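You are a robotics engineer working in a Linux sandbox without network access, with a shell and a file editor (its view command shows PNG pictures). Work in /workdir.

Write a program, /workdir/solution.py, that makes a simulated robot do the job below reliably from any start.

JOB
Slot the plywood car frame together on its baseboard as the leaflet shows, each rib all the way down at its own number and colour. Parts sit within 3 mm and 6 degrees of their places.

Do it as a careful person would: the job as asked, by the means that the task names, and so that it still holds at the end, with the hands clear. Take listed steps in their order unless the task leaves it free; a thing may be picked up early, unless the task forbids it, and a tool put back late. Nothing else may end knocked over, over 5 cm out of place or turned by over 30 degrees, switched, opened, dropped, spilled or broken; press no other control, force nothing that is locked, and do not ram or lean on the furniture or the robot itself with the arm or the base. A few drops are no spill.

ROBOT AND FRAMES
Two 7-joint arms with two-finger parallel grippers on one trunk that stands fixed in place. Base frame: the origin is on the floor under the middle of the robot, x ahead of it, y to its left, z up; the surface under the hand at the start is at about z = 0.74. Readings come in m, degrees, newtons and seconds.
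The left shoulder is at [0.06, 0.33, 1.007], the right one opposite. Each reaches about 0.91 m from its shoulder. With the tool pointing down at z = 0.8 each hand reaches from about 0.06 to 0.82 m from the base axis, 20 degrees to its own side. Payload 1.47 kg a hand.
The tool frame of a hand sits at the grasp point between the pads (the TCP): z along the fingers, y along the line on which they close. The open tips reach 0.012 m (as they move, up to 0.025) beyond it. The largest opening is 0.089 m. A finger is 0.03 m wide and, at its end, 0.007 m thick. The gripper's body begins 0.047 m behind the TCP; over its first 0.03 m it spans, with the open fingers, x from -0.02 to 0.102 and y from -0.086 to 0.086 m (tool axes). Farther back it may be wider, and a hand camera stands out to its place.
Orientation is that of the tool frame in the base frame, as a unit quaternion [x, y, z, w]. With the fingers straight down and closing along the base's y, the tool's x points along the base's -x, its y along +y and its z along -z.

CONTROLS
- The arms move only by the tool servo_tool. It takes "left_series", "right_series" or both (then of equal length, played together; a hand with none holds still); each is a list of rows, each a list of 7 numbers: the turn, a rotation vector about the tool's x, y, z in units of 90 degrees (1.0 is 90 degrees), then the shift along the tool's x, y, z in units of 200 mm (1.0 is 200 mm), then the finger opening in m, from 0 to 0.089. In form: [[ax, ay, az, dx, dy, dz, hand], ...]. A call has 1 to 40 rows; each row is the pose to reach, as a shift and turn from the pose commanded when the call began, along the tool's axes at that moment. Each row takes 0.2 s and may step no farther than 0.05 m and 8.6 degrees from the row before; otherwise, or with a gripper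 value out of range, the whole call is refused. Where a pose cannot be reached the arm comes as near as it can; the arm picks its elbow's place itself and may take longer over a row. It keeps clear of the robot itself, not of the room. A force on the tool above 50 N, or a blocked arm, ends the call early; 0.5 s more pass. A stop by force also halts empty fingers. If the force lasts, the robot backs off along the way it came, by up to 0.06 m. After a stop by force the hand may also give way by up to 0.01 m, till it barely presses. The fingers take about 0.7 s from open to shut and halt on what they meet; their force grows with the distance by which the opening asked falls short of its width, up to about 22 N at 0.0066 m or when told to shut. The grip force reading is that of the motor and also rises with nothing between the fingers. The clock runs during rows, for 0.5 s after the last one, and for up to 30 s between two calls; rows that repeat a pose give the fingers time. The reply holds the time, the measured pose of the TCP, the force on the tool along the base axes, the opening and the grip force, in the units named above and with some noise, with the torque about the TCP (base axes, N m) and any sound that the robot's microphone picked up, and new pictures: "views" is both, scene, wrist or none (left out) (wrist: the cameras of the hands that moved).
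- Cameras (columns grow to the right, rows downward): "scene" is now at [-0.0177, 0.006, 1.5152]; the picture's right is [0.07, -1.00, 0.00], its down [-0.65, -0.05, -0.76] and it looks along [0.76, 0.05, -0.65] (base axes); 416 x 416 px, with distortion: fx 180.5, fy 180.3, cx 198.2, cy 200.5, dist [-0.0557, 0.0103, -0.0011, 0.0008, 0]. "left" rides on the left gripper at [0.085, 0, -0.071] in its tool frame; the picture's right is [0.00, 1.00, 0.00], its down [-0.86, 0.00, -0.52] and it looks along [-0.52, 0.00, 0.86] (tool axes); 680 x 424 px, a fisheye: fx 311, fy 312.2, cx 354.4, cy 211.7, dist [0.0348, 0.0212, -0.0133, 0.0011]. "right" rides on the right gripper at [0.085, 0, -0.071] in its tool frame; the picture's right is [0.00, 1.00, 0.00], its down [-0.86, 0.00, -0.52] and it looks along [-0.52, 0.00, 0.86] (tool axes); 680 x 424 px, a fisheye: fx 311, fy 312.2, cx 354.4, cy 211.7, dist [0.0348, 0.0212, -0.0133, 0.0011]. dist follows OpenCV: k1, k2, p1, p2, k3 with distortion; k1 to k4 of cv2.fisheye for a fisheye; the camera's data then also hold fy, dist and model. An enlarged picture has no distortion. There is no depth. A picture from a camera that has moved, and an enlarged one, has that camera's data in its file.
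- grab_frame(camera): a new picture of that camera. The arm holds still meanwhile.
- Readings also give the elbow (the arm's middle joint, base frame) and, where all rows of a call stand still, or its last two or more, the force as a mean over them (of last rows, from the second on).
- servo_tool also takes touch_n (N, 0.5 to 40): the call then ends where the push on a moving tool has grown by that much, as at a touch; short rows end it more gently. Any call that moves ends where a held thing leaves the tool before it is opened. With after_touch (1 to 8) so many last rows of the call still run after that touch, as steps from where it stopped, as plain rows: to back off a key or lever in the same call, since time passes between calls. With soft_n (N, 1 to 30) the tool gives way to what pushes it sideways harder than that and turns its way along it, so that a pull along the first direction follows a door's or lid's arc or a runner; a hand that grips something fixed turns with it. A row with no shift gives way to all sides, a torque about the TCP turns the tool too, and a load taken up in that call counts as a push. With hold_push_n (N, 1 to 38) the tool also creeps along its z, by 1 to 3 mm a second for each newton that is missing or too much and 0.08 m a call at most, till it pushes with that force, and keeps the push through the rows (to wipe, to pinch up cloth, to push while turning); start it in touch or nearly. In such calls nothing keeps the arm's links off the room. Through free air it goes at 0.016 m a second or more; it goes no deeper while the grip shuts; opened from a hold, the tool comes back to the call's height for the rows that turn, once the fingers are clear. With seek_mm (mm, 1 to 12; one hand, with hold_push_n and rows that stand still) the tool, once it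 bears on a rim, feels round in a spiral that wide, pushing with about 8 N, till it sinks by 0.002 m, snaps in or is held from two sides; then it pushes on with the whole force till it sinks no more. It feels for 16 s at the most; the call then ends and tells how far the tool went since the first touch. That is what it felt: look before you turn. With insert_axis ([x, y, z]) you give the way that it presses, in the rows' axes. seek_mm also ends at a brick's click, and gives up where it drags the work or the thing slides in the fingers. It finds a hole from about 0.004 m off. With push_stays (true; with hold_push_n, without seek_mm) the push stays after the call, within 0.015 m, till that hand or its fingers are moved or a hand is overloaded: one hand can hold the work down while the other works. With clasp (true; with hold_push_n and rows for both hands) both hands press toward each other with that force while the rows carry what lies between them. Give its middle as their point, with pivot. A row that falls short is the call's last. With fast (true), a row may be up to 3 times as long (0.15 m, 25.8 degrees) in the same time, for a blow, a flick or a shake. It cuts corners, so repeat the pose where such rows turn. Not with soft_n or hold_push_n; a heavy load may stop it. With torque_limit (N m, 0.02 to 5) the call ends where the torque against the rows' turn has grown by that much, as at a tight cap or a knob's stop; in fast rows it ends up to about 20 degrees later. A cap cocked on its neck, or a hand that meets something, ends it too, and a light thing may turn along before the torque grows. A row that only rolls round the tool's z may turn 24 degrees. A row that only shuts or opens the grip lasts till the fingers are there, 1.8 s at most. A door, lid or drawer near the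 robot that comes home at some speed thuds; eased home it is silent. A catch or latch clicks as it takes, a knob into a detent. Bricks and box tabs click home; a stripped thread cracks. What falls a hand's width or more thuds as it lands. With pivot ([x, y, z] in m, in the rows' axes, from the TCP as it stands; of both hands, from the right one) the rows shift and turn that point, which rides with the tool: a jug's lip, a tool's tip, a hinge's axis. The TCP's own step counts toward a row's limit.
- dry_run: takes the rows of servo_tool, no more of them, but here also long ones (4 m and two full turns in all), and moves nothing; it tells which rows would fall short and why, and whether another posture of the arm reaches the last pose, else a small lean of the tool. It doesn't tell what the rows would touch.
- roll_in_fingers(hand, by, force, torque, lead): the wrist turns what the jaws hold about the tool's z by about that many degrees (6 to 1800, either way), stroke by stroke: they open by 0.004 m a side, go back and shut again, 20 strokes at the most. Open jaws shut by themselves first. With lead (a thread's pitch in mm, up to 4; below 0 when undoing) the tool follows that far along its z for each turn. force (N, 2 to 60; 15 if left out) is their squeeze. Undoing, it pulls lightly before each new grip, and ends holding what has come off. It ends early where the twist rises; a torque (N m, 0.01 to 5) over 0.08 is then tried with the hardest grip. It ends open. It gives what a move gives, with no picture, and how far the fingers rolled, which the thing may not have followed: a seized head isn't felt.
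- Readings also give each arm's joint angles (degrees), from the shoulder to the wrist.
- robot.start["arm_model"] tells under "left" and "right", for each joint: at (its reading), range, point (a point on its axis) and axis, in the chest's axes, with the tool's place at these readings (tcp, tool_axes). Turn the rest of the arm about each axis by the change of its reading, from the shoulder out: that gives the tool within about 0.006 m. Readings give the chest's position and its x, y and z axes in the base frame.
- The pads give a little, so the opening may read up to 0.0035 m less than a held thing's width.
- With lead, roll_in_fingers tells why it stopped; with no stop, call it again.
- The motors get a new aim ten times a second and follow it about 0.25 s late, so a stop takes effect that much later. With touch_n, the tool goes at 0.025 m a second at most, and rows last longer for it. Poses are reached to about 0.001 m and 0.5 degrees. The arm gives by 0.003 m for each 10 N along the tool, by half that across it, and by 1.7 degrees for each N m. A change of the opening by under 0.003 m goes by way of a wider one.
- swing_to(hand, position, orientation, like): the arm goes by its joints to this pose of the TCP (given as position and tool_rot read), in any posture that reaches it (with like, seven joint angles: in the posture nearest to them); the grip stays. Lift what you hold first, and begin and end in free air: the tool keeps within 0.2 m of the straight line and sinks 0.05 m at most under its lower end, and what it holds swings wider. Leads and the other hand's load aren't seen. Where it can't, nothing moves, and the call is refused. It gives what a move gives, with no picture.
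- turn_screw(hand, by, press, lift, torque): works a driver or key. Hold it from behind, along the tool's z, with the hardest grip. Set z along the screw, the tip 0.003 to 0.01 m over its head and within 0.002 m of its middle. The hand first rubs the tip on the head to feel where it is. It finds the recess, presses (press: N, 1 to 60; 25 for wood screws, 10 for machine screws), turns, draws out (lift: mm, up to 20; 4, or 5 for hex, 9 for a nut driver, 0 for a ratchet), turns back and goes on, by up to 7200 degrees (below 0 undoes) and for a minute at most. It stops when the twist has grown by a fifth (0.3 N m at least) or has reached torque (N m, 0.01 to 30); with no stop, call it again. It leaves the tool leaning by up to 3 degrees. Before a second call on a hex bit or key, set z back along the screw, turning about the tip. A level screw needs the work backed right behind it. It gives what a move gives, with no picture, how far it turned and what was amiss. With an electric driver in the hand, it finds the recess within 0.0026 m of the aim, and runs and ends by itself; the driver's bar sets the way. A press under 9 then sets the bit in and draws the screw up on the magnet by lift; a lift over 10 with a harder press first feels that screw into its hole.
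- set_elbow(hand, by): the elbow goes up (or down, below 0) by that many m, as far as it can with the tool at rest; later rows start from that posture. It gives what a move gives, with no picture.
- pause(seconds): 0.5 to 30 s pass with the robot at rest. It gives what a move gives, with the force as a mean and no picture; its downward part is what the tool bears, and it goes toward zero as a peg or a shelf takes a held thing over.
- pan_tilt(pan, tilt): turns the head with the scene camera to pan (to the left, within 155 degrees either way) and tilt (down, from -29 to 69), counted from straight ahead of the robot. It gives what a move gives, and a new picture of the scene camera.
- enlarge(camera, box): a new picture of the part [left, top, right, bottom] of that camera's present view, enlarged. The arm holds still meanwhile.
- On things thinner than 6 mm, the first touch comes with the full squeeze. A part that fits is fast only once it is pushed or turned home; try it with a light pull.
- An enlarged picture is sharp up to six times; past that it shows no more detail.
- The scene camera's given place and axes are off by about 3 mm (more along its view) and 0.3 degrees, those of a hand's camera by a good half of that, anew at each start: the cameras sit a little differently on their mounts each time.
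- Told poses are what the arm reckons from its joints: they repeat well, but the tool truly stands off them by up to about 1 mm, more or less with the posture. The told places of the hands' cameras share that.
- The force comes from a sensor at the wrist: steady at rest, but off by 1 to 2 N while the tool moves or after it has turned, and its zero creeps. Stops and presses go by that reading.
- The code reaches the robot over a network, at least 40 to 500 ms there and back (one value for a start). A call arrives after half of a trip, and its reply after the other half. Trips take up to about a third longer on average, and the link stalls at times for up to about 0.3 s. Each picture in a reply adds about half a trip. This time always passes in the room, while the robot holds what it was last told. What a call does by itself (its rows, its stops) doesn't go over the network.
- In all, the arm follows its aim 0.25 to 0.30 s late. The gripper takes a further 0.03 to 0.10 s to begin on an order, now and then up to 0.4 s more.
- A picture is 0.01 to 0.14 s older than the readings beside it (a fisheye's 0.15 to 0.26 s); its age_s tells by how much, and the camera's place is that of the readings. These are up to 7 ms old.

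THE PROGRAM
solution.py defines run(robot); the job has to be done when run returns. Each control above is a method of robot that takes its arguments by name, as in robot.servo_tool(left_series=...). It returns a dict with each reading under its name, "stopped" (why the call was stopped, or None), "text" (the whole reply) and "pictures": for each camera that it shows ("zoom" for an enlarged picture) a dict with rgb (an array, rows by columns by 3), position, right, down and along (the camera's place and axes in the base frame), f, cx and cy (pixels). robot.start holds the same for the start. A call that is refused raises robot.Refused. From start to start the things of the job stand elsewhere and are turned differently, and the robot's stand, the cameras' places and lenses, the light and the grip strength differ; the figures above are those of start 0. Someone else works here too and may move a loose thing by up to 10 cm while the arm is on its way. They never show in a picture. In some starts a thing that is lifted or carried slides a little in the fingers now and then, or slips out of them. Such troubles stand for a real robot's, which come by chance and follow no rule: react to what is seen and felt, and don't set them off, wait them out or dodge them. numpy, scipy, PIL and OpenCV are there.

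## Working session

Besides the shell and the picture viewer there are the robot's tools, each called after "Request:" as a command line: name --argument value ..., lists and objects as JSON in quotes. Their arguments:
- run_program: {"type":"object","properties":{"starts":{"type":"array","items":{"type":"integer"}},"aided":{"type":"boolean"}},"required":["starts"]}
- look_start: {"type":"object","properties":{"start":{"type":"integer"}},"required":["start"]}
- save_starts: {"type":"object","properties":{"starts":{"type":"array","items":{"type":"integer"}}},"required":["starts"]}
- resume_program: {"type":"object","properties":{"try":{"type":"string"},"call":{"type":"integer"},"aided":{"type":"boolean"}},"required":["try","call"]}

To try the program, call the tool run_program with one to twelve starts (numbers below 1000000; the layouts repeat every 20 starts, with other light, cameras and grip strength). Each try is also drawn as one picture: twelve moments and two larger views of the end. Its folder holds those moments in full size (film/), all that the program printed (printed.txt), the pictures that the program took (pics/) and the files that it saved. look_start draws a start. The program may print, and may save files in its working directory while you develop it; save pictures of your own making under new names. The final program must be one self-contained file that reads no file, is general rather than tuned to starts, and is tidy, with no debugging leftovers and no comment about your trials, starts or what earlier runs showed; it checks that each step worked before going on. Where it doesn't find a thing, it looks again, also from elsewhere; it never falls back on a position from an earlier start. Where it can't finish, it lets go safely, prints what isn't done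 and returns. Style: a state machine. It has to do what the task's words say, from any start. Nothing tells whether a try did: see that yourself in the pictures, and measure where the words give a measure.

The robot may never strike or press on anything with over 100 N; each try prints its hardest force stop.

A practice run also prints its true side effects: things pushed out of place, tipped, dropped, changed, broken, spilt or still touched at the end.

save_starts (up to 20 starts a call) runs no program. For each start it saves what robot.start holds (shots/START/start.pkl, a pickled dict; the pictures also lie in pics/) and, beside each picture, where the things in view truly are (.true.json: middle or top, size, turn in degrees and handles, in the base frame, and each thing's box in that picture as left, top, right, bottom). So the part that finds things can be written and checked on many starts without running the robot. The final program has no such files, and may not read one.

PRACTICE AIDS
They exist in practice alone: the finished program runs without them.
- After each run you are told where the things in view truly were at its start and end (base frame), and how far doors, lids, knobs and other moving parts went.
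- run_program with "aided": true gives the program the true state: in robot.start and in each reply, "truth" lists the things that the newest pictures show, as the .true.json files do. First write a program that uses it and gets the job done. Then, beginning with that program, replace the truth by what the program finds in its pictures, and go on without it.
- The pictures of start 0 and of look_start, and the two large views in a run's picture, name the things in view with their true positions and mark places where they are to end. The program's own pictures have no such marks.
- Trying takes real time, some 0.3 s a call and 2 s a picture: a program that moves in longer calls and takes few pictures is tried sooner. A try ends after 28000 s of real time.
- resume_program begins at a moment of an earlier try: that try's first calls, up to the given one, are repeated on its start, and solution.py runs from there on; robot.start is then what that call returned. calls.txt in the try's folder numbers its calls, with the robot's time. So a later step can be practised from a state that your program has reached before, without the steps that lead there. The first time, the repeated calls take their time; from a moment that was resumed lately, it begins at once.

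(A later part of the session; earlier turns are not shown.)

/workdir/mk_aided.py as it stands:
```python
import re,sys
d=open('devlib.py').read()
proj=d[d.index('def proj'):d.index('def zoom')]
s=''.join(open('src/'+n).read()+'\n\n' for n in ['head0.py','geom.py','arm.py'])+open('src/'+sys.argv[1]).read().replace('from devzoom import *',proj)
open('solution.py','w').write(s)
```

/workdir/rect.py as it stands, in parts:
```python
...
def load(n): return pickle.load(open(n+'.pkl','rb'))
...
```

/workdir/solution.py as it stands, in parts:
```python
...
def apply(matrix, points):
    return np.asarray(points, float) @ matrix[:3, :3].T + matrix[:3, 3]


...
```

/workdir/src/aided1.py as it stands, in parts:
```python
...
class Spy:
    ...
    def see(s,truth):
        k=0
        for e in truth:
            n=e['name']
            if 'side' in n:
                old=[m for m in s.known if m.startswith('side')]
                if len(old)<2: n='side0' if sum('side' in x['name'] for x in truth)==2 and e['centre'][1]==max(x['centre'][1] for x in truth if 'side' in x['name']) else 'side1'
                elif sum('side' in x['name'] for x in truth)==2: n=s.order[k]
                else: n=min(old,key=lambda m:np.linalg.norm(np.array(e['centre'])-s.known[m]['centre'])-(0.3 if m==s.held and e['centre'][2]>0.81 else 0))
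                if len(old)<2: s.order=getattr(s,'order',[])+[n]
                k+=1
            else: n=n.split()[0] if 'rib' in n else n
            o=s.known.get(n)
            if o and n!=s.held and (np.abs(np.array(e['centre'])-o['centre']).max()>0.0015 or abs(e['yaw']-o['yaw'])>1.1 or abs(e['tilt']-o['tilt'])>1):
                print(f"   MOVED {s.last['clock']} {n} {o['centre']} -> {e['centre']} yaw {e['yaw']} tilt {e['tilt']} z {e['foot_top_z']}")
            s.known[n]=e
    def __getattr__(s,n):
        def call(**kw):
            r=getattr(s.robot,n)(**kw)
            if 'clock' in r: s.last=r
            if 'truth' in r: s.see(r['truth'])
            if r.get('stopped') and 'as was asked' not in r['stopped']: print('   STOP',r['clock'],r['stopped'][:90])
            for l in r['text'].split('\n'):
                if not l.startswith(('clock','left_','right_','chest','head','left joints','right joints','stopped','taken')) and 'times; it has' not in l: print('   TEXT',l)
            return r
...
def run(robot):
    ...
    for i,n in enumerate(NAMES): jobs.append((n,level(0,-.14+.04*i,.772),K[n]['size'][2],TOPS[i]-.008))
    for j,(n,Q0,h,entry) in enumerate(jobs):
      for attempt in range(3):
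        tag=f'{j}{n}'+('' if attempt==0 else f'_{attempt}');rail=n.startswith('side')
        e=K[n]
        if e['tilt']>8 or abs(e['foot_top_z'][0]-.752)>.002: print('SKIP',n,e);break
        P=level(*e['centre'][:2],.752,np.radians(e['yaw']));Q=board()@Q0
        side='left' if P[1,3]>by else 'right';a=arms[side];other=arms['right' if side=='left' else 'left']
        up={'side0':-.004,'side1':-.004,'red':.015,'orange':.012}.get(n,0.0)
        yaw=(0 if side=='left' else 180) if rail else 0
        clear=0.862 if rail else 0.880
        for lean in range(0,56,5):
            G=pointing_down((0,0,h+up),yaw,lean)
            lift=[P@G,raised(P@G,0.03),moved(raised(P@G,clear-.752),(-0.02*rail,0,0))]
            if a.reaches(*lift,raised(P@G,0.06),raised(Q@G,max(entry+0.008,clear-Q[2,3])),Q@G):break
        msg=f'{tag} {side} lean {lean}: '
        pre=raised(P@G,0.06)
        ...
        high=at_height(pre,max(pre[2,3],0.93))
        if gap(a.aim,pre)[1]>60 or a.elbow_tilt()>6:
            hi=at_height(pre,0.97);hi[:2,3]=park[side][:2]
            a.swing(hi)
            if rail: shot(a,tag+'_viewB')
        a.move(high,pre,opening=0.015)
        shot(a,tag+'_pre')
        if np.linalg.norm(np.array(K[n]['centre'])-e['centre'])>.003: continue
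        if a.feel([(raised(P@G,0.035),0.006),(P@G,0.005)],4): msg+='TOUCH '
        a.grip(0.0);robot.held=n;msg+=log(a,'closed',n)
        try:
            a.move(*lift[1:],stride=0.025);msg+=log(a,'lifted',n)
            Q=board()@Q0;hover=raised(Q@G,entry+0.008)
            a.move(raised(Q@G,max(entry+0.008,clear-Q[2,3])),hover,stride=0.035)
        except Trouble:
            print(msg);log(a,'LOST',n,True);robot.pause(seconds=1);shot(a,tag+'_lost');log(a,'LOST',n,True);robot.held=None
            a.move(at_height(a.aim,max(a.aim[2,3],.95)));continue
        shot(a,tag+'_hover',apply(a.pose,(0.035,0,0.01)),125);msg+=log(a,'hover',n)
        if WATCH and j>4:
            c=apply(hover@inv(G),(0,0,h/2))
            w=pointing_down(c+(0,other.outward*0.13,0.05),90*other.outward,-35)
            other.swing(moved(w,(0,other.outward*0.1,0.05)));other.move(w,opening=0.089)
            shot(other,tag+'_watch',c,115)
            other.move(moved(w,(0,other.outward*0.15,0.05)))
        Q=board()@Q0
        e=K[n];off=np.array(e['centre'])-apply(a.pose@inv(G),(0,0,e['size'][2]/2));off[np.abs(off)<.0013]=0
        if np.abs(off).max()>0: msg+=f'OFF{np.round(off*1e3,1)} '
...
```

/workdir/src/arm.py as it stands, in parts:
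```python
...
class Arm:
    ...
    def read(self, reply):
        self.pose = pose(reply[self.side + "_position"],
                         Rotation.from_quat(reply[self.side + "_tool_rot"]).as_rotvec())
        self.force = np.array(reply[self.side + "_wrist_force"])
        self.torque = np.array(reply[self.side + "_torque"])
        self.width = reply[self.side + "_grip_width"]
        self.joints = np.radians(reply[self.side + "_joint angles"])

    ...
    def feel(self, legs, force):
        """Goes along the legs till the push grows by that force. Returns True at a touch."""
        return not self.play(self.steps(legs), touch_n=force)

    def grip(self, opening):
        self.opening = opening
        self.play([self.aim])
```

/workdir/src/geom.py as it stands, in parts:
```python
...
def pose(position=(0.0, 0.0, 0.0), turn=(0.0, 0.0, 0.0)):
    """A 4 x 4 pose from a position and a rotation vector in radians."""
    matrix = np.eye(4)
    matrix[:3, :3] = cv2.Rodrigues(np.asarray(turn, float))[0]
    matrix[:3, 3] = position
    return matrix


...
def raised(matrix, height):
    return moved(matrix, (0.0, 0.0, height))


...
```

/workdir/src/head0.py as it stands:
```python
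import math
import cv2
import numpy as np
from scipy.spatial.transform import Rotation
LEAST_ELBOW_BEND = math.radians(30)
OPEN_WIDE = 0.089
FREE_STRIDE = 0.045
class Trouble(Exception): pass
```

Request:
run_program --starts '[6,4]' --aided true

```text
start 6: the program crashed; ended at 0 s after 0 calls; force stops 0; side effects: none; picture: runs/010_start6/film.png
truly, at the start (base frame, m): side profile middle [0.703, 0.195, 0.803], turned -90.0 degrees; side profile middle [0.703, -0.185, 0.803], turned -90.0 degrees; red taped rib middle [0.585, 0.295, 0.775], turned 0.0 degrees; orange taped rib middle [0.585, -0.33, 0.78], turned 0.0 degrees; yellow taped rib middle [0.585, -0.24, 0.784], turned 0.0 degrees; green taped rib middle [0.585, 0.385, 0.796], turned 0.0 degrees; teal taped rib middle [0.585, -0.285, 0.8], turned 0.0 degrees; blue taped rib middle [0.585, 0.25, 0.797], turned 0.0 degrees; purple taped rib middle [0.585, -0.375, 0.789], turned 0.0 degrees; black taped rib middle [0.585, 0.34, 0.784], turned 0.0 degrees; grooved baseboard middle [0.55, 0.005, 0.762], turned -90.0 degrees; frame board middle [0.585, 0.005, 0.752], turned -90.0 degrees
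truly, at the end (base frame, m): side profile middle [0.703, 0.195, 0.803], turned -90.0 degrees; side profile middle [0.703, -0.185, 0.803], turned -90.0 degrees; red taped rib middle [0.585, 0.295, 0.775], turned 0.0 degrees; orange taped rib middle [0.585, -0.33, 0.78], turned 0.0 degrees; yellow taped rib middle [0.585, -0.24, 0.784], turned 0.0 degrees; green taped rib middle [0.585, 0.385, 0.796], turned 0.0 degrees; teal taped rib middle [0.585, -0.285, 0.8], turned 0.0 degrees; blue taped rib middle [0.585, 0.25, 0.797], turned 0.0 degrees; purple taped rib middle [0.585, -0.375, 0.789], turned 0.0 degrees; black taped rib middle [0.585, 0.34, 0.784], turned 0.0 degrees; grooved baseboard middle [0.55, 0.005, 0.762], turned -90.0 degrees; frame board middle [0.585, 0.005, 0.752], turned -90.0 degrees
Traceback (most recent call last):
  File "solution.py", line 271, in run
    robot=Spy(robot)
  File "solution.py", line 242, in __init__
    s.robot=robot;s.start=robot.start;s.last=robot.start;s.Refused=robot.Refused;s.known={};s.held=None;s.see(robot.start['truth'])
                                                                                                        ~~~~~^^^^^^^^^^^^^^^^^^^^^^
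  File "solution.py", line 252, in see
    if len(old)<2: s.order=getattr(s,'order',[])+[n]
                           ~~~~~~~~~~~~~~~~~~~~~^~~~
TypeError: unsupported operand type(s) for +: 'function' and 'list'

start 4: the program crashed; ended at 0 s after 0 calls; force stops 0; side effects: none; picture: runs/010_start4/film.png
truly, at the start (base frame, m): side profile middle [0.753, 0.345, 0.803], turned -90.0 degrees; side profile middle [0.753, -0.035, 0.803], turned -90.0 degrees; red taped rib middle [0.635, 0.445, 0.775], turned 0.0 degrees; orange taped rib middle [0.635, -0.18, 0.78], turned 0.0 degrees; yellow taped rib middle [0.635, -0.09, 0.784], turned 0.0 degrees; green taped rib middle [0.635, 0.535, 0.796], turned 0.0 degrees; teal taped rib middle [0.635, -0.135, 0.8], turned 0.0 degrees; blue taped rib middle [0.635, 0.4, 0.797], turned 0.0 degrees; purple taped rib middle [0.635, -0.225, 0.789], turned 0.0 degrees; black taped rib middle [0.635, 0.49, 0.784], turned 0.0 degrees; grooved baseboard middle [0.6, 0.155, 0.762], turned -90.0 degrees; frame board middle [0.635, 0.155, 0.752], turned -90.0 degrees
truly, at the end (base frame, m): side profile middle [0.753, 0.345, 0.803], turned -90.0 degrees; side profile middle [0.753, -0.035, 0.803], turned -90.0 degrees; red taped rib middle [0.635, 0.445, 0.775], turned 0.0 degrees; orange taped rib middle [0.635, -0.18, 0.78], turned 0.0 degrees; yellow taped rib middle [0.635, -0.09, 0.784], turned 0.0 degrees; green taped rib middle [0.635, 0.535, 0.796], turned 0.0 degrees; teal taped rib middle [0.635, -0.135, 0.8], turned 0.0 degrees; blue taped rib middle [0.635, 0.4, 0.797], turned 0.0 degrees; purple taped rib middle [0.635, -0.225, 0.789], turned 0.0 degrees; black taped rib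 middle [0.635, 0.49, 0.784], turned 0.0 degrees; grooved baseboard middle [0.6, 0.155, 0.762], turned -90.0 degrees; frame board middle [0.635, 0.155, 0.752], turned -90.0 degrees
Traceback (most recent call last):
  File "solution.py", line 271, in run
    robot=Spy(robot)
  File "solution.py", line 242, in __init__
    s.robot=robot;s.start=robot.start;s.last=robot.start;s.Refused=robot.Refused;s.known={};s.held=None;s.see(robot.start['truth'])
                                                                                                        ~~~~~^^^^^^^^^^^^^^^^^^^^^^
  File "solution.py", line 252, in see
    if len(old)<2: s.order=getattr(s,'order',[])+[n]
                           ~~~~~~~~~~~~~~~~~~~~~^~~~
TypeError: unsupported operand type(s) for +: 'function' and 'list'
```

```bash
cd /workdir && sed -i "s/s.known={};s.held=None;/s.known={};s.held=None;s.order=[];/; s/s.order=getattr(s,'order',\[\])+\[n\]/s.order.append(n)/" src/aided1.py && python mk_aided.py aided1.py && cat > mock0.py <<'E'
import pickle,json,numpy as np,runpy,os,sys
from scipy.spatial.transform import Rotation as R
class Mock:
    class Refused(Exception): pass
    def __init__(s,n):
        s.start=pickle.load(open(f'/workdir/shots/{n}/start.pkl','rb'));s.start['truth']=pickle.load(open('/workdir/runs/009_start3/left_viewA.pkl','rb'))['truth']
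        s.start['truth']=pickle.load(open('/workdir/runs/009_start3/4yellow_hover.pkl','rb'))['truth']
        s.r={k:v for k,v in s.start.items()};s.r['text']='';s.r['stopped']=None
    def swing_to(s,hand,position,orientation,like):
        s.r[hand+'_position']=position;s.r[hand+'_tool_rot']=orientation;s.r[hand+'_joint angles']=like;return dict(s.r)
    def servo_tool(s,**k):
        for h in('left','right'):
            if h+'_series' in k:
                row=np.array(k[h+'_series'][-1]);q=R.from_quat(s.r[h+'_tool_rot'])
                s.r[h+'_position']=np.array(s.r[h+'_position'])+q.apply(row[3:6]*.2);s.r[h+'_tool_rot']=(q*R.from_rotvec(row[:3]*np.pi/2)).as_quat()
        return dict(s.r)
    def grab_frame(s,camera): return dict(s.r,pictures={camera:dict(s.start['pictures'][camera])})
    def enlarge(s,camera,box): return dict(s.r,pictures={'zoom':dict(s.start['pictures'][camera])})
    def pause(s,seconds): return dict(s.r)
os.makedirs('/tmp/m',exist_ok=True);os.chdir('/tmp/m')
runpy.run_path('/workdir/solution.py')['run'](Mock(3))
E
python mock0.py | cut -c1-200
```

```text
   MOVED 0.0 side0 [0.516, 0.005, 0.815] -> [0.584, 0.005, 0.815] yaw -90.0 tilt 0 z [0.764, 0.865]Traceback (most recent call last):
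  File "/workdir/mock0.py", line 21, in <module>
    runpy.run_path('/workdir/solution.py')['run'](Mock(3))
    ~~~~~~~~~~~~~~~~~~~~~~~~~~~~~~~~~~~~~~~~~~~~~^^^^^^^^^
  File "/workdir/solution.py", line 287, in run
    bx,by=K['side0']['centre'][0]-.153,(K['side0']['centre'][1]+K['side1']['centre'][1])/2
                                                                ~^^^^^^^^^
KeyError: 'side1'
```

```bash
cd /workdir && python - <<'E'
s=open('src/aided1.py').read()
a=s.index("                old=[m for m");b=s.index("            else: n=n.split()")
s=s[:a]+"""                if sum('side' in x['name'] for x in truth)==2: n=f'side{k}';k+=1
                else: n=min(('side0','side1'),key=lambda m:np.linalg.norm(np.array(e['centre'])-s.known[m]['centre'])-(0.3 if m==s.held and e['centre'][2]>0.817 else 0))
"""+s[b:]
s=s.replace("    bx,by=K['side0']","    assert K['side0']['centre'][1]>K['side1']['centre'][1]\n    bx,by=K['side0']")
open('src/aided1.py','w').write(s)
s=open('mock0.py').read()
s=s.replace("        s.start['truth']=pickle.load(open('/workdir/runs/009_start3/4yellow_hover.pkl','rb'))['truth']\n","")
open('mock0.py','w').write(s)
E
python mk_aided.py aided1.py; python mock0.py | cut -c1-200;  python -c "
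import json
print([ (e['name'],e['centre']) for e in json.load(open('shots/4/pics/000_scene.true.json'))['things']][:3])" 2>&1 | tail -1; ls shots/4/pics
```

```text
   TEXT 
   TEXT 
   TEXT 
   TEXT 
   TEXT 
   TEXT 
   TEXT 
   TEXT 
   TEXT 
   TEXT 
   TEXT 
   TEXT 
   TEXT 
   TEXT 
   TEXT 
   TEXT 
   TEXT 
   TEXT 
   TEXT 
   TEXT 
0 0side0 left lean 0: closed[0, 0, -44]y-90t0 lifted[20, 0, -154]y-90t0 hover[187, 190, -73]y-90t0 OFF[187.  190.  -27.5] down False left -8.0[374, 380, -76]y-90t0  END [187. 190.] -90.0 0 0.752
   TEXT 
   TEXT 
   TEXT 
   TEXT 
   TEXT 
   TEXT 
   TEXT 
   TEXT 
   TEXT 
   TEXT 
   TEXT 
   TEXT 
   TEXT 
   TEXT 
   TEXT 
   TEXT 
0 1side1 right lean 0: closed[0, 0, -44]y-90t0 lifted[20, 0, -154]y-90t0 hover[119, -190, -73]y-90t0 OFF[ 119.  -190.   -27.5] down False left -8.0[238, -380, -76]y-90t0  END [ 119. -190.] -90.0 0 0.7
   TEXT 
   TEXT 
   TEXT 
   TEXT 
   TEXT 
   TEXT 
   TEXT 
   TEXT 
   TEXT 
   TEXT 
   TEXT 
   TEXT 
   TEXT 
   TEXT 
   TEXT 
0 2red left lean 0: closed[0, 0, -39]y0t0 lifted[0, 0, -167]y0t0 hover[35, 430, -113]y0t0 OFF[ 35.  430.  -74.5] down False left -8.0[70, 860, -126]y0t0  END [ 35. 430.] 0.0 0 0.752
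   TEXT 
   TEXT 
   TEXT 
   TEXT 
   TEXT 
   TEXT 
   TEXT 
   TEXT 
   TEXT 
   TEXT 
   TEXT 
   TEXT 
   TEXT 
   TEXT 
   TEXT 
0 3orange right lean 0: closed[0, 0, -41]y0t0 lifted[0, 0, -169]y0t0 hover[35, -235, -126]y0t0 OFF[  35.  -235.   -85.5] down False left -8.0[70, -470, -138]y0t0  END [  35. -235.] 0.0 0 0.752
   TEXT 
   TEXT 
   TEXT 
   TEXT 
   TEXT 
   TEXT 
   TEXT 
   TEXT 
   TEXT 
   TEXT 
   TEXT 
   TEXT 
   TEXT 
0 4yellow right lean 0: closed[0, 0, -33]y0t0 lifted[0, 0, -161]y0t0 hover[35, -185, -129]y0t0 OFF[  35.  -185.   -96.5] down False left -8.0[70, -370, -141]y0t0  END [  35. -185.] 0.0 0 0.752
   TEXT 
   TEXT 
   TEXT 
   TEXT 
   TEXT 
   TEXT 
   TEXT 
   TEXT 
   TEXT 
   TEXT 
   TEXT 
   TEXT 
   TEXT 
   TEXT 
   TEXT 
   TEXT 
   TEXT 
   TEXT 
   TEXT 
0 5green left lean 0: closed[0, 0, -45]y0t0 lifted[0, 0, -173]y0t0 hover[35, 400, -160]y0t0 OFF[  35.   400.  -115.5] down False left -8.0[70, 800, -172]y0t0  END [ 35. 400.] 0.0 0 0.752
   TEXT 
   TEXT 
   TEXT 
   TEXT 
   TEXT 
   TEXT 
   TEXT 
   TEXT 
   TEXT 
   TEXT 
   TEXT 
   TEXT 
   TEXT 
   TEXT 
   TEXT 
   TEXT 
   TEXT 
   TEXT 
   TEXT 
   TEXT 
0 6teal right lean 0: closed[0, 0, -48]y0t0 lifted[0, 0, -176]y0t0 hover[35, -310, -169]y0t0 OFF[  35. -310. -121.] down False left -8.0[70, -620, -181]y0t0  END [  35. -310.] 0.0 0 0.752
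   TEXT 
   TEXT 
   TEXT 
   TEXT 
   TEXT 
   TEXT 
   TEXT 
   TEXT 
   TEXT 
   TEXT 
   TEXT 
   TEXT 
   TEXT 
   TEXT 
   TEXT 
   TEXT 
   TEXT 
   TEXT 
   TEXT 
   TEXT 
0 7blue left lean 0: closed[0, 0, -45]y0t0 lifted[0, 0, -173]y0t0 hover[35, 185, -163]y0t0 OFF[  35.  185. -118.] down False left -8.0[70, 370, -175]y0t0  END [ 35. 185.] 0.0 0 0.752
   TEXT 
   TEXT 
   TEXT 
   TEXT 
   TEXT 
   TEXT 
   TEXT 
   TEXT 
   TEXT 
   TEXT 
   TEXT 
   TEXT 
   TEXT 
   TEXT 
   TEXT 
   TEXT 
   TEXT 
   TEXT 
   TEXT 
   TEXT 
0 8purple right lean 0: closed[0, 0, -38]y0t0 lifted[0, 0, -166]y0t0 hover[35, -480, -141]y0t0 OFF[  35.  -480.  -103.5] down False left -8.0[70, -960, -153]y0t0  END [  35. -480.] 0.0 0 0.752
   TEXT 
   TEXT 
   TEXT 
   TEXT 
   TEXT 
   TEXT 
   TEXT 
   TEXT 
   TEXT 
   TEXT 
   TEXT 
   TEXT 
   TEXT 
   TEXT 
   TEXT 
   TEXT 
   TEXT 
   TEXT 
   TEXT 
   TEXT 
0 9black left lean 0: closed[0, 0, -32]y0t0 lifted[0, 0, -160]y0t0 hover[35, 195, -124]y0t0 OFF[ 35. 195. -92.] down False left -8.0[70, 390, -136]y0t0  END [ 35. 195.] 0.0 0 0.752
   TEXT 
[('side profile', [0.753, 0.345, 0.803]), ('side profile', [0.753, -0.035, 0.803]), ('red taped rib', [0.635, 0.445, 0.775])]
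000_left.json
000_left.png
000_left.true.json
000_right.json
000_right.png
000_right.true.json
000_scene.json
000_scene.png
000_scene.true.json
```

Request:
run_program --starts '[6,4]' --aided true

```text
start 6: the program crashed; ended at 12 s after 9 calls; force stops 0; side effects: none; picture: runs/011_start6/film.png
truly, at the start (base frame, m): side profile middle [0.703, 0.195, 0.803], turned -90.0 degrees; side profile middle [0.703, -0.185, 0.803], turned -90.0 degrees; red taped rib middle [0.585, 0.295, 0.775], turned 0.0 degrees; orange taped rib middle [0.585, -0.33, 0.78], turned 0.0 degrees; yellow taped rib middle [0.585, -0.24, 0.784], turned 0.0 degrees; green taped rib middle [0.585, 0.385, 0.796], turned 0.0 degrees; teal taped rib middle [0.585, -0.285, 0.8], turned 0.0 degrees; blue taped rib middle [0.585, 0.25, 0.797], turned 0.0 degrees; purple taped rib middle [0.585, -0.375, 0.789], turned 0.0 degrees; black taped rib middle [0.585, 0.34, 0.784], turned 0.0 degrees; grooved baseboard middle [0.55, 0.005, 0.762], turned -90.0 degrees; frame board middle [0.585, 0.005, 0.752], turned -90.0 degrees
truly, at the end (base frame, m): side profile middle [0.703, 0.195, 0.803], turned -90.0 degrees; side profile middle [0.703, -0.185, 0.803], turned -90.0 degrees; red taped rib middle [0.585, 0.295, 0.775], turned 0.0 degrees; orange taped rib middle [0.585, -0.33, 0.78], turned 0.0 degrees; yellow taped rib middle [0.585, -0.24, 0.784], turned 0.0 degrees; green taped rib middle [0.585, 0.385, 0.796], turned 0.0 degrees; teal taped rib middle [0.585, -0.285, 0.8], turned 0.0 degrees; blue taped rib middle [0.585, 0.25, 0.797], turned 0.0 degrees; purple taped rib middle [0.585, -0.375, 0.789], turned 0.0 degrees; black taped rib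 middle [0.585, 0.34, 0.784], turned 0.0 degrees; frame board middle [0.585, 0.005, 0.752], turned -90.0 degrees; grooved baseboard middle [0.55, 0.005, 0.762], turned -90.0 degrees; frame leaflet middle [0.878, -0.035, 0.873], turned -92.0 degrees; green t-shirt middle [1.076, 0.379, 0.786], its own corners (two of the hem, then the upper outer ends) [[1.175, 0.337, 0.742], [1.143, 0.355, 0.741], [1.173, 0.419, 0.771], [1.172, 0.405, 0.744]], the middle of its top edge [1.018, 0.401, 0.819], 13% lying open
Traceback (most recent call last):
  File "solution.py", line 317, in run
    shot(a,tag+'_pre')
    ~~~~^^^^^^^^^^^^^^
  File "solution.py", line 270, in shot
    r=robot.grab_frame(camera=a.side);p=r['pictures'][a.side];p['tool']=a.pose;p['truth']=dict(robot.known);p['side']=a.side;p['aim']=a.aim;p['width']=a.width
  File "solution.py", line 259, in call
    if 'truth' in r: s.see(r['truth'])
                     ~~~~~^^^^^^^^^^^^
  File "solution.py", line 252, in see
    if o and n!=s.held and (np.abs(np.array(e['centre'])-o['centre']).max()>0.0015 or abs(e['yaw']-o['yaw'])>1.1 or abs(e['tilt']-o['tilt'])>1):
                                                                                          ~^^^^^^^
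KeyError: 'yaw'

start 4: the program crashed; ended at 14 s after 9 calls; force stops 0; side effects: none; picture: runs/011_start4/film.png
truly, at the start (base frame, m): side profile middle [0.753, 0.345, 0.803], turned -90.0 degrees; side profile middle [0.753, -0.035, 0.803], turned -90.0 degrees; red taped rib middle [0.635, 0.445, 0.775], turned 0.0 degrees; orange taped rib middle [0.635, -0.18, 0.78], turned 0.0 degrees; yellow taped rib middle [0.635, -0.09, 0.784], turned 0.0 degrees; green taped rib middle [0.635, 0.535, 0.796], turned 0.0 degrees; teal taped rib middle [0.635, -0.135, 0.8], turned 0.0 degrees; blue taped rib middle [0.635, 0.4, 0.797], turned 0.0 degrees; purple taped rib middle [0.635, -0.225, 0.789], turned 0.0 degrees; black taped rib middle [0.635, 0.49, 0.784], turned 0.0 degrees; grooved baseboard middle [0.6, 0.155, 0.762], turned -90.0 degrees; frame board middle [0.635, 0.155, 0.752], turned -90.0 degrees
truly, at the end (base frame, m): side profile middle [0.753, 0.345, 0.803], turned -90.0 degrees; side profile middle [0.753, -0.035, 0.803], turned -90.0 degrees; red taped rib middle [0.635, 0.445, 0.775], turned 0.0 degrees; orange taped rib middle [0.635, -0.18, 0.78], turned 0.0 degrees; yellow taped rib middle [0.635, -0.09, 0.784], turned 0.0 degrees; green taped rib middle [0.635, 0.535, 0.796], turned 0.0 degrees; teal taped rib middle [0.635, -0.135, 0.8], turned 0.0 degrees; blue taped rib middle [0.635, 0.4, 0.797], turned 0.0 degrees; purple taped rib middle [0.635, -0.225, 0.789], turned 0.0 degrees; black taped rib middle [0.635, 0.49, 0.784], turned 0.0 degrees; frame leaflet middle [0.935, 0.183, 0.873], turned -94.0 degrees; frame board middle [0.635, 0.155, 0.752], turned -90.0 degrees; grooved baseboard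 middle [0.6, 0.155, 0.762], turned -90.0 degrees; green t-shirt middle [1.127, 0.529, 0.786], its own corners (two of the hem, then the upper outer ends) [[1.225, 0.486, 0.742], [1.193, 0.505, 0.741], [1.224, 0.569, 0.771], [1.223, 0.555, 0.744]], the middle of its top edge [1.068, 0.55, 0.819], 13% lying open
Traceback (most recent call last):
  File "solution.py", line 317, in run
    shot(a,tag+'_pre')
    ~~~~^^^^^^^^^^^^^^
  File "solution.py", line 270, in shot
    r=robot.grab_frame(camera=a.side);p=r['pictures'][a.side];p['tool']=a.pose;p['truth']=dict(robot.known);p['side']=a.side;p['aim']=a.aim;p['width']=a.width
  File "solution.py", line 259, in call
    if 'truth' in r: s.see(r['truth'])
                     ~~~~~^^^^^^^^^^^^
  File "solution.py", line 252, in see
    if o and n!=s.held and (np.abs(np.array(e['centre'])-o['centre']).max()>0.0015 or abs(e['yaw']-o['yaw'])>1.1 or abs(e['tilt']-o['tilt'])>1):
                                                                                          ~^^^^^^^
KeyError: 'yaw'
```

```bash
cd /workdir && sed -i "s/            n=e\['name'\]/            n=e['name'];e.setdefault('yaw',0);e.setdefault('tilt',0);e.setdefault('foot_top_z',0)/" src/aided1.py && sed -i "s/if not l.startswith((/if l and not l.startswith((/" src/aided1.py && python mk_aided.py aided1.py; python mock0.py | tail -1 | cut -c1-100
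```

```text
0 9black left lean 0: closed[0, 0, -32]y0t0 lifted[0, 0, -160]y0t0 hover[35, 195, -124]y0t0 OFF[ 35.
```

Request:
run_program --starts '[6,4]' --aided true

```text
start 6: the program ran to its end; ended at 275 s after 188 calls; force stops 0; side effects: none; picture: runs/012_start6/film.png
truly, at the start (base frame, m): side profile middle [0.703, 0.195, 0.803], turned -90.0 degrees; side profile middle [0.703, -0.185, 0.803], turned -90.0 degrees; red taped rib middle [0.585, 0.295, 0.775], turned 0.0 degrees; orange taped rib middle [0.585, -0.33, 0.78], turned 0.0 degrees; yellow taped rib middle [0.585, -0.24, 0.784], turned 0.0 degrees; green taped rib middle [0.585, 0.385, 0.796], turned 0.0 degrees; teal taped rib middle [0.585, -0.285, 0.8], turned 0.0 degrees; blue taped rib middle [0.585, 0.25, 0.797], turned 0.0 degrees; purple taped rib middle [0.585, -0.375, 0.789], turned 0.0 degrees; black taped rib middle [0.585, 0.34, 0.784], turned 0.0 degrees; grooved baseboard middle [0.55, 0.005, 0.762], turned -90.0 degrees; frame board middle [0.585, 0.005, 0.752], turned -90.0 degrees
truly, at the end (base frame, m): side profile middle [0.516, 0.005, 0.815], turned -90.0 degrees; side profile middle [0.584, 0.005, 0.815], turned -90.0 degrees; red taped rib middle [0.55, -0.135, 0.795], turned 0.0 degrees; orange taped rib middle [0.55, -0.095, 0.8], turned 0.0 degrees; yellow taped rib middle [0.55, -0.055, 0.804], turned 0.0 degrees; green taped rib middle [0.55, -0.015, 0.816], turned 0.0 degrees; teal taped rib middle [0.55, 0.025, 0.82], turned 0.0 degrees; blue taped rib middle [0.55, 0.065, 0.817], turned 0.0 degrees; purple taped rib middle [0.55, 0.105, 0.809], turned 0.0 degrees; black taped rib middle [0.55, 0.144, 0.804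], turned 0.0 degrees; grooved baseboard middle [0.55, 0.005, 0.762], turned -90.0 degrees; frame board middle [0.585, 0.005, 0.752], turned -90.0 degrees; frame leaflet middle [0.878, -0.035, 0.873], turned -92.0 degrees
27 0side0 left lean 0: closed[0, 0, -45]y-90t0 lifted[0, 1, -45]y-90t0 hover[0, 0, -45]y-90t0 down True left 0.4[0, 0, -45]y-90t0  END [0. 0.] -90.0 0 0.764
48 1side1 right lean 0: closed[0, 0, -45]y-90t0 lifted[0, 0, -45]y-90t0 hover[0, 0, -45]y-90t0 down True left 0.0[0, 1, -45]y-90t0  END [-0.  1.] -90.0 0 0.764
74 2red left lean 0: closed[0, -1, -39]y0t1 lifted[0, -1, -39]y0t1 hover[-1, 0, -43]y0t0 OFF[ 0.   0.  -4.6] down True left -0.6[0, 0, -43]y0t0  END [0. 0.] 0.0 0 0.772
98 3orange right lean 0: closed[0, 0, -41]y0t0 lifted[0, 0, -40]y0t0 hover[0, 0, -41]y0t0 down True left 0.1[0, 0, -41]y0t0  END [0. 0.] 0.0 0 0.772
   STOP 107.3 stopped in row 7 (right hand): the held thing left the tool; the commanded pose is now the
4yellow right lean 0: closed[1, 0, -32]y0t0 
107.3 r LOST p=[ 0.5847 -0.2404  0.9245] F=[-0.1 -0.7  0.9] w=0.0 | [0.583, -0.24, 0.784] yaw 0.0 tilt 0 z [0.752, 0.817]
108.9 r LOST p=[ 0.5847 -0.2404  0.9245] F=[-0.1 -0.7  0.9] w=0.0 | [0.583, -0.24, 0.784] yaw 0.0 tilt 0 z [0.752, 0.817]
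128 4yellow_1 right lean 0: closed[0, 0, -32]y0t0 lifted[1, 0, -32]y0t0 hover[1, 0, -32]y0t0 down True left -0.4[0, 0, -33]y0t0  END [0. 0.] 0.0 0 0.772
156 5green left lean 0: closed[0, 0, -45]y0t0 lifted[-1, 0, -44]y0t0 hover[-1, 0, -44]y0t0 down True left -0.5[0, -1, -45]y0t0  END [ 0. -1.] 0.0 0 0.772
186 6teal right lean 0: closed[0, 0, -48]y0t0 lifted[0, 0, -47]y0t0 hover[1, 0, -48]y0t0 down True left -0.1[0, 0, -48]y0t0  END [0. 0.] 0.0 0 0.772
215 7blue left lean 0: closed[0, -1, -45]y0t0 lifted[-1, 0, -45]y0t0 hover[0, -1, -45]y0t0 down True left -0.2[0, 0, -45]y0t0  END [0. 0.] 0.0 0 0.772
244 8purple right lean 0: closed[0, 0, -37]y0t0 lifted[1, 0, -38]y0t0 hover[0, 0, -38]y0t0 down True left 0.1[0, 1, -38]y0t0  END [0. 1.] 0.0 0 0.772
273 9black left lean 0: closed[0, -1, -32]y0t0 lifted[0, -1, -32]y0t0 hover[0, -1, -32]y0t0 down True left 0.6[0, -1, -33]y0t0  END [ 0. -1.] 0.0 0 0.772

start 4: the program ran to its end; ended at 260 s after 151 calls; force stops 0; side effects: none; picture: runs/012_start4/film.png
truly, at the start (base frame, m): side profile middle [0.753, 0.345, 0.803], turned -90.0 degrees; side profile middle [0.753, -0.035, 0.803], turned -90.0 degrees; red taped rib middle [0.635, 0.445, 0.775], turned 0.0 degrees; orange taped rib middle [0.635, -0.18, 0.78], turned 0.0 degrees; yellow taped rib middle [0.635, -0.09, 0.784], turned 0.0 degrees; green taped rib middle [0.635, 0.535, 0.796], turned 0.0 degrees; teal taped rib middle [0.635, -0.135, 0.8], turned 0.0 degrees; blue taped rib middle [0.635, 0.4, 0.797], turned 0.0 degrees; purple taped rib middle [0.635, -0.225, 0.789], turned 0.0 degrees; black taped rib middle [0.635, 0.49, 0.784], turned 0.0 degrees; grooved baseboard middle [0.6, 0.155, 0.762], turned -90.0 degrees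; frame board middle [0.635, 0.155, 0.752], turned -90.0 degrees
truly, at the end (base frame, m): side profile middle [0.566, 0.154, 0.815], turned -90.0 degrees; side profile middle [0.634, 0.154, 0.815], turned -90.0 degrees; red taped rib middle [0.6, 0.015, 0.795], turned 0.0 degrees; orange taped rib middle [0.6, 0.055, 0.8], turned 0.0 degrees; yellow taped rib middle [0.6, 0.095, 0.804], turned 0.0 degrees; green taped rib middle [0.6, 0.134, 0.816], turned 0.0 degrees; teal taped rib middle [0.6, 0.175, 0.82], turned 0.0 degrees; blue taped rib middle [0.6, 0.214, 0.817], turned 0.0 degrees; purple taped rib middle [0.6, 0.255, 0.809], turned 0.0 degrees; black taped rib middle [0.6, 0.294, 0.804], turned 0.0 degrees; grooved baseboard middle [0.6, 0.155, 0.762], turned -90.0 degrees; frame board middle [0.635, 0.155, 0.752], turned -90.0 degrees
30 0side0 left lean 0: closed[0, 0, -44]y-90t0 lifted[0, 0, -45]y-90t0 hover[0, 0, -44]y-90t0 down True left 0.1[0, 0, -45]y-90t0  END [0. 0.] -90.0 0 0.764
56 1side1 right lean 30: closed[0, 0, -44]y-90t0 lifted[0, 0, -44]y-90t0 hover[0, 0, -45]y-90t0 down True left -0.7[0, 0, -44]y-90t0  END [0. 0.] -90.0 0 0.764
83 2red left lean 0: closed[0, -1, -39]y0t1 lifted[-1, -1, -39]y0t1 hover[-2, -1, -39]y0t1 OFF[-1.5  0.   0. ] down True left -0.3[-1, -1, -39]y0t0  END [0. 0.] 0.0 0 0.772
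111 3orange right lean 0: closed[0, -1, -41]y0t0 lifted[0, -1, -40]y0t0 hover[0, 0, -40]y0t0 down True left -0.6[0, -1, -40]y0t0  END [0. 0.] 0.0 0 0.772
134 4yellow right lean 0: closed[0, -1, -33]y0t0 lifted[0, -1, -33]y0t0 hover[0, 0, -33]y0t0 down True left 0.3[0, 0, -33]y0t0  END [0. 0.] 0.0 0 0.772
159 5green left lean 0: closed[0, -1, -44]y0t0 lifted[0, -1, -44]y0t0 hover[-1, -1, -45]y0t0 down True left -0.5[-1, -1, -45]y0t0  END [-1. -1.] 0.0 0 0.772
184 6teal right lean 20: closed[0, -1, -48]y0t0 lifted[1, 0, -48]y0t0 hover[0, 0, -48]y0t0 down True left 0.1[1, -1, -48]y0t0  END [1. 0.] 0.0 0 0.772
208 7blue left lean 0: closed[0, -1, -45]y0t0 lifted[0, 0, -45]y0t0 hover[-1, 0, -45]y0t0 down True left 0.4[-1, -1, -45]y0t0  END [-1. -1.] 0.0 0 0.772
234 8purple right lean 40: closed[0, 0, -38]y0t0 lifted[0, 1, -38]y0t0 hover[1, 0, -37]y0t0 down True left 0.1[0, 0, -38]y0t0  END [0. 0.] 0.0 0 0.772
258 9black left lean 0: closed[0, -1, -33]y0t0 lifted[0, -1, -32]y0t0 hover[-1, -1, -32]y0t0 down True left 0.3[0, -1, -32]y0t0  END [ 0. -1.] 0.0 0 0.772
```

```bash
cd /workdir && python - <<'E'
s=open('src/aided1.py').read()
s=s.replace("up={'side0':-.004,'side1':-.004,'red':.015,'orange':.012}.get(n,0.0)","up={'red':.007,'orange':.003,'yellow':-.004}.get(n,-.005);up0={'red':.017,'orange':.013,'yellow':.005}.get(n,up)")
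s=s.replace("""        if a.feel([(raised(P@G,0.035),0.006),(P@G,0.005)],4): msg+='TOUCH '
""","""        if a.feel([(raised(P@G,0.035),0.006),(raised(P@G,up0-up),0.005)],4): msg+='TOUCH '
        if up0>up:
            a.grip(0.009)
            if a.feel([(P@G,0.003)],2.5): msg+=f'TOUCH2 {1e3*(a.pose[2,3]-(P@G)[2,3]):.1f} '
""")
s=s.replace("WATCH and j>4","False")
open('src/aided1.py','w').write(s)
E
python mk_aided.py aided1.py; python mock0.py | tail -1 | cut -c1-100
```

```text
0 9black left lean 0: closed[0, 0, -27]y0t0 lifted[0, 0, -155]y0t0 hover[35, 195, -119]y0t0 OFF[ 35.
```

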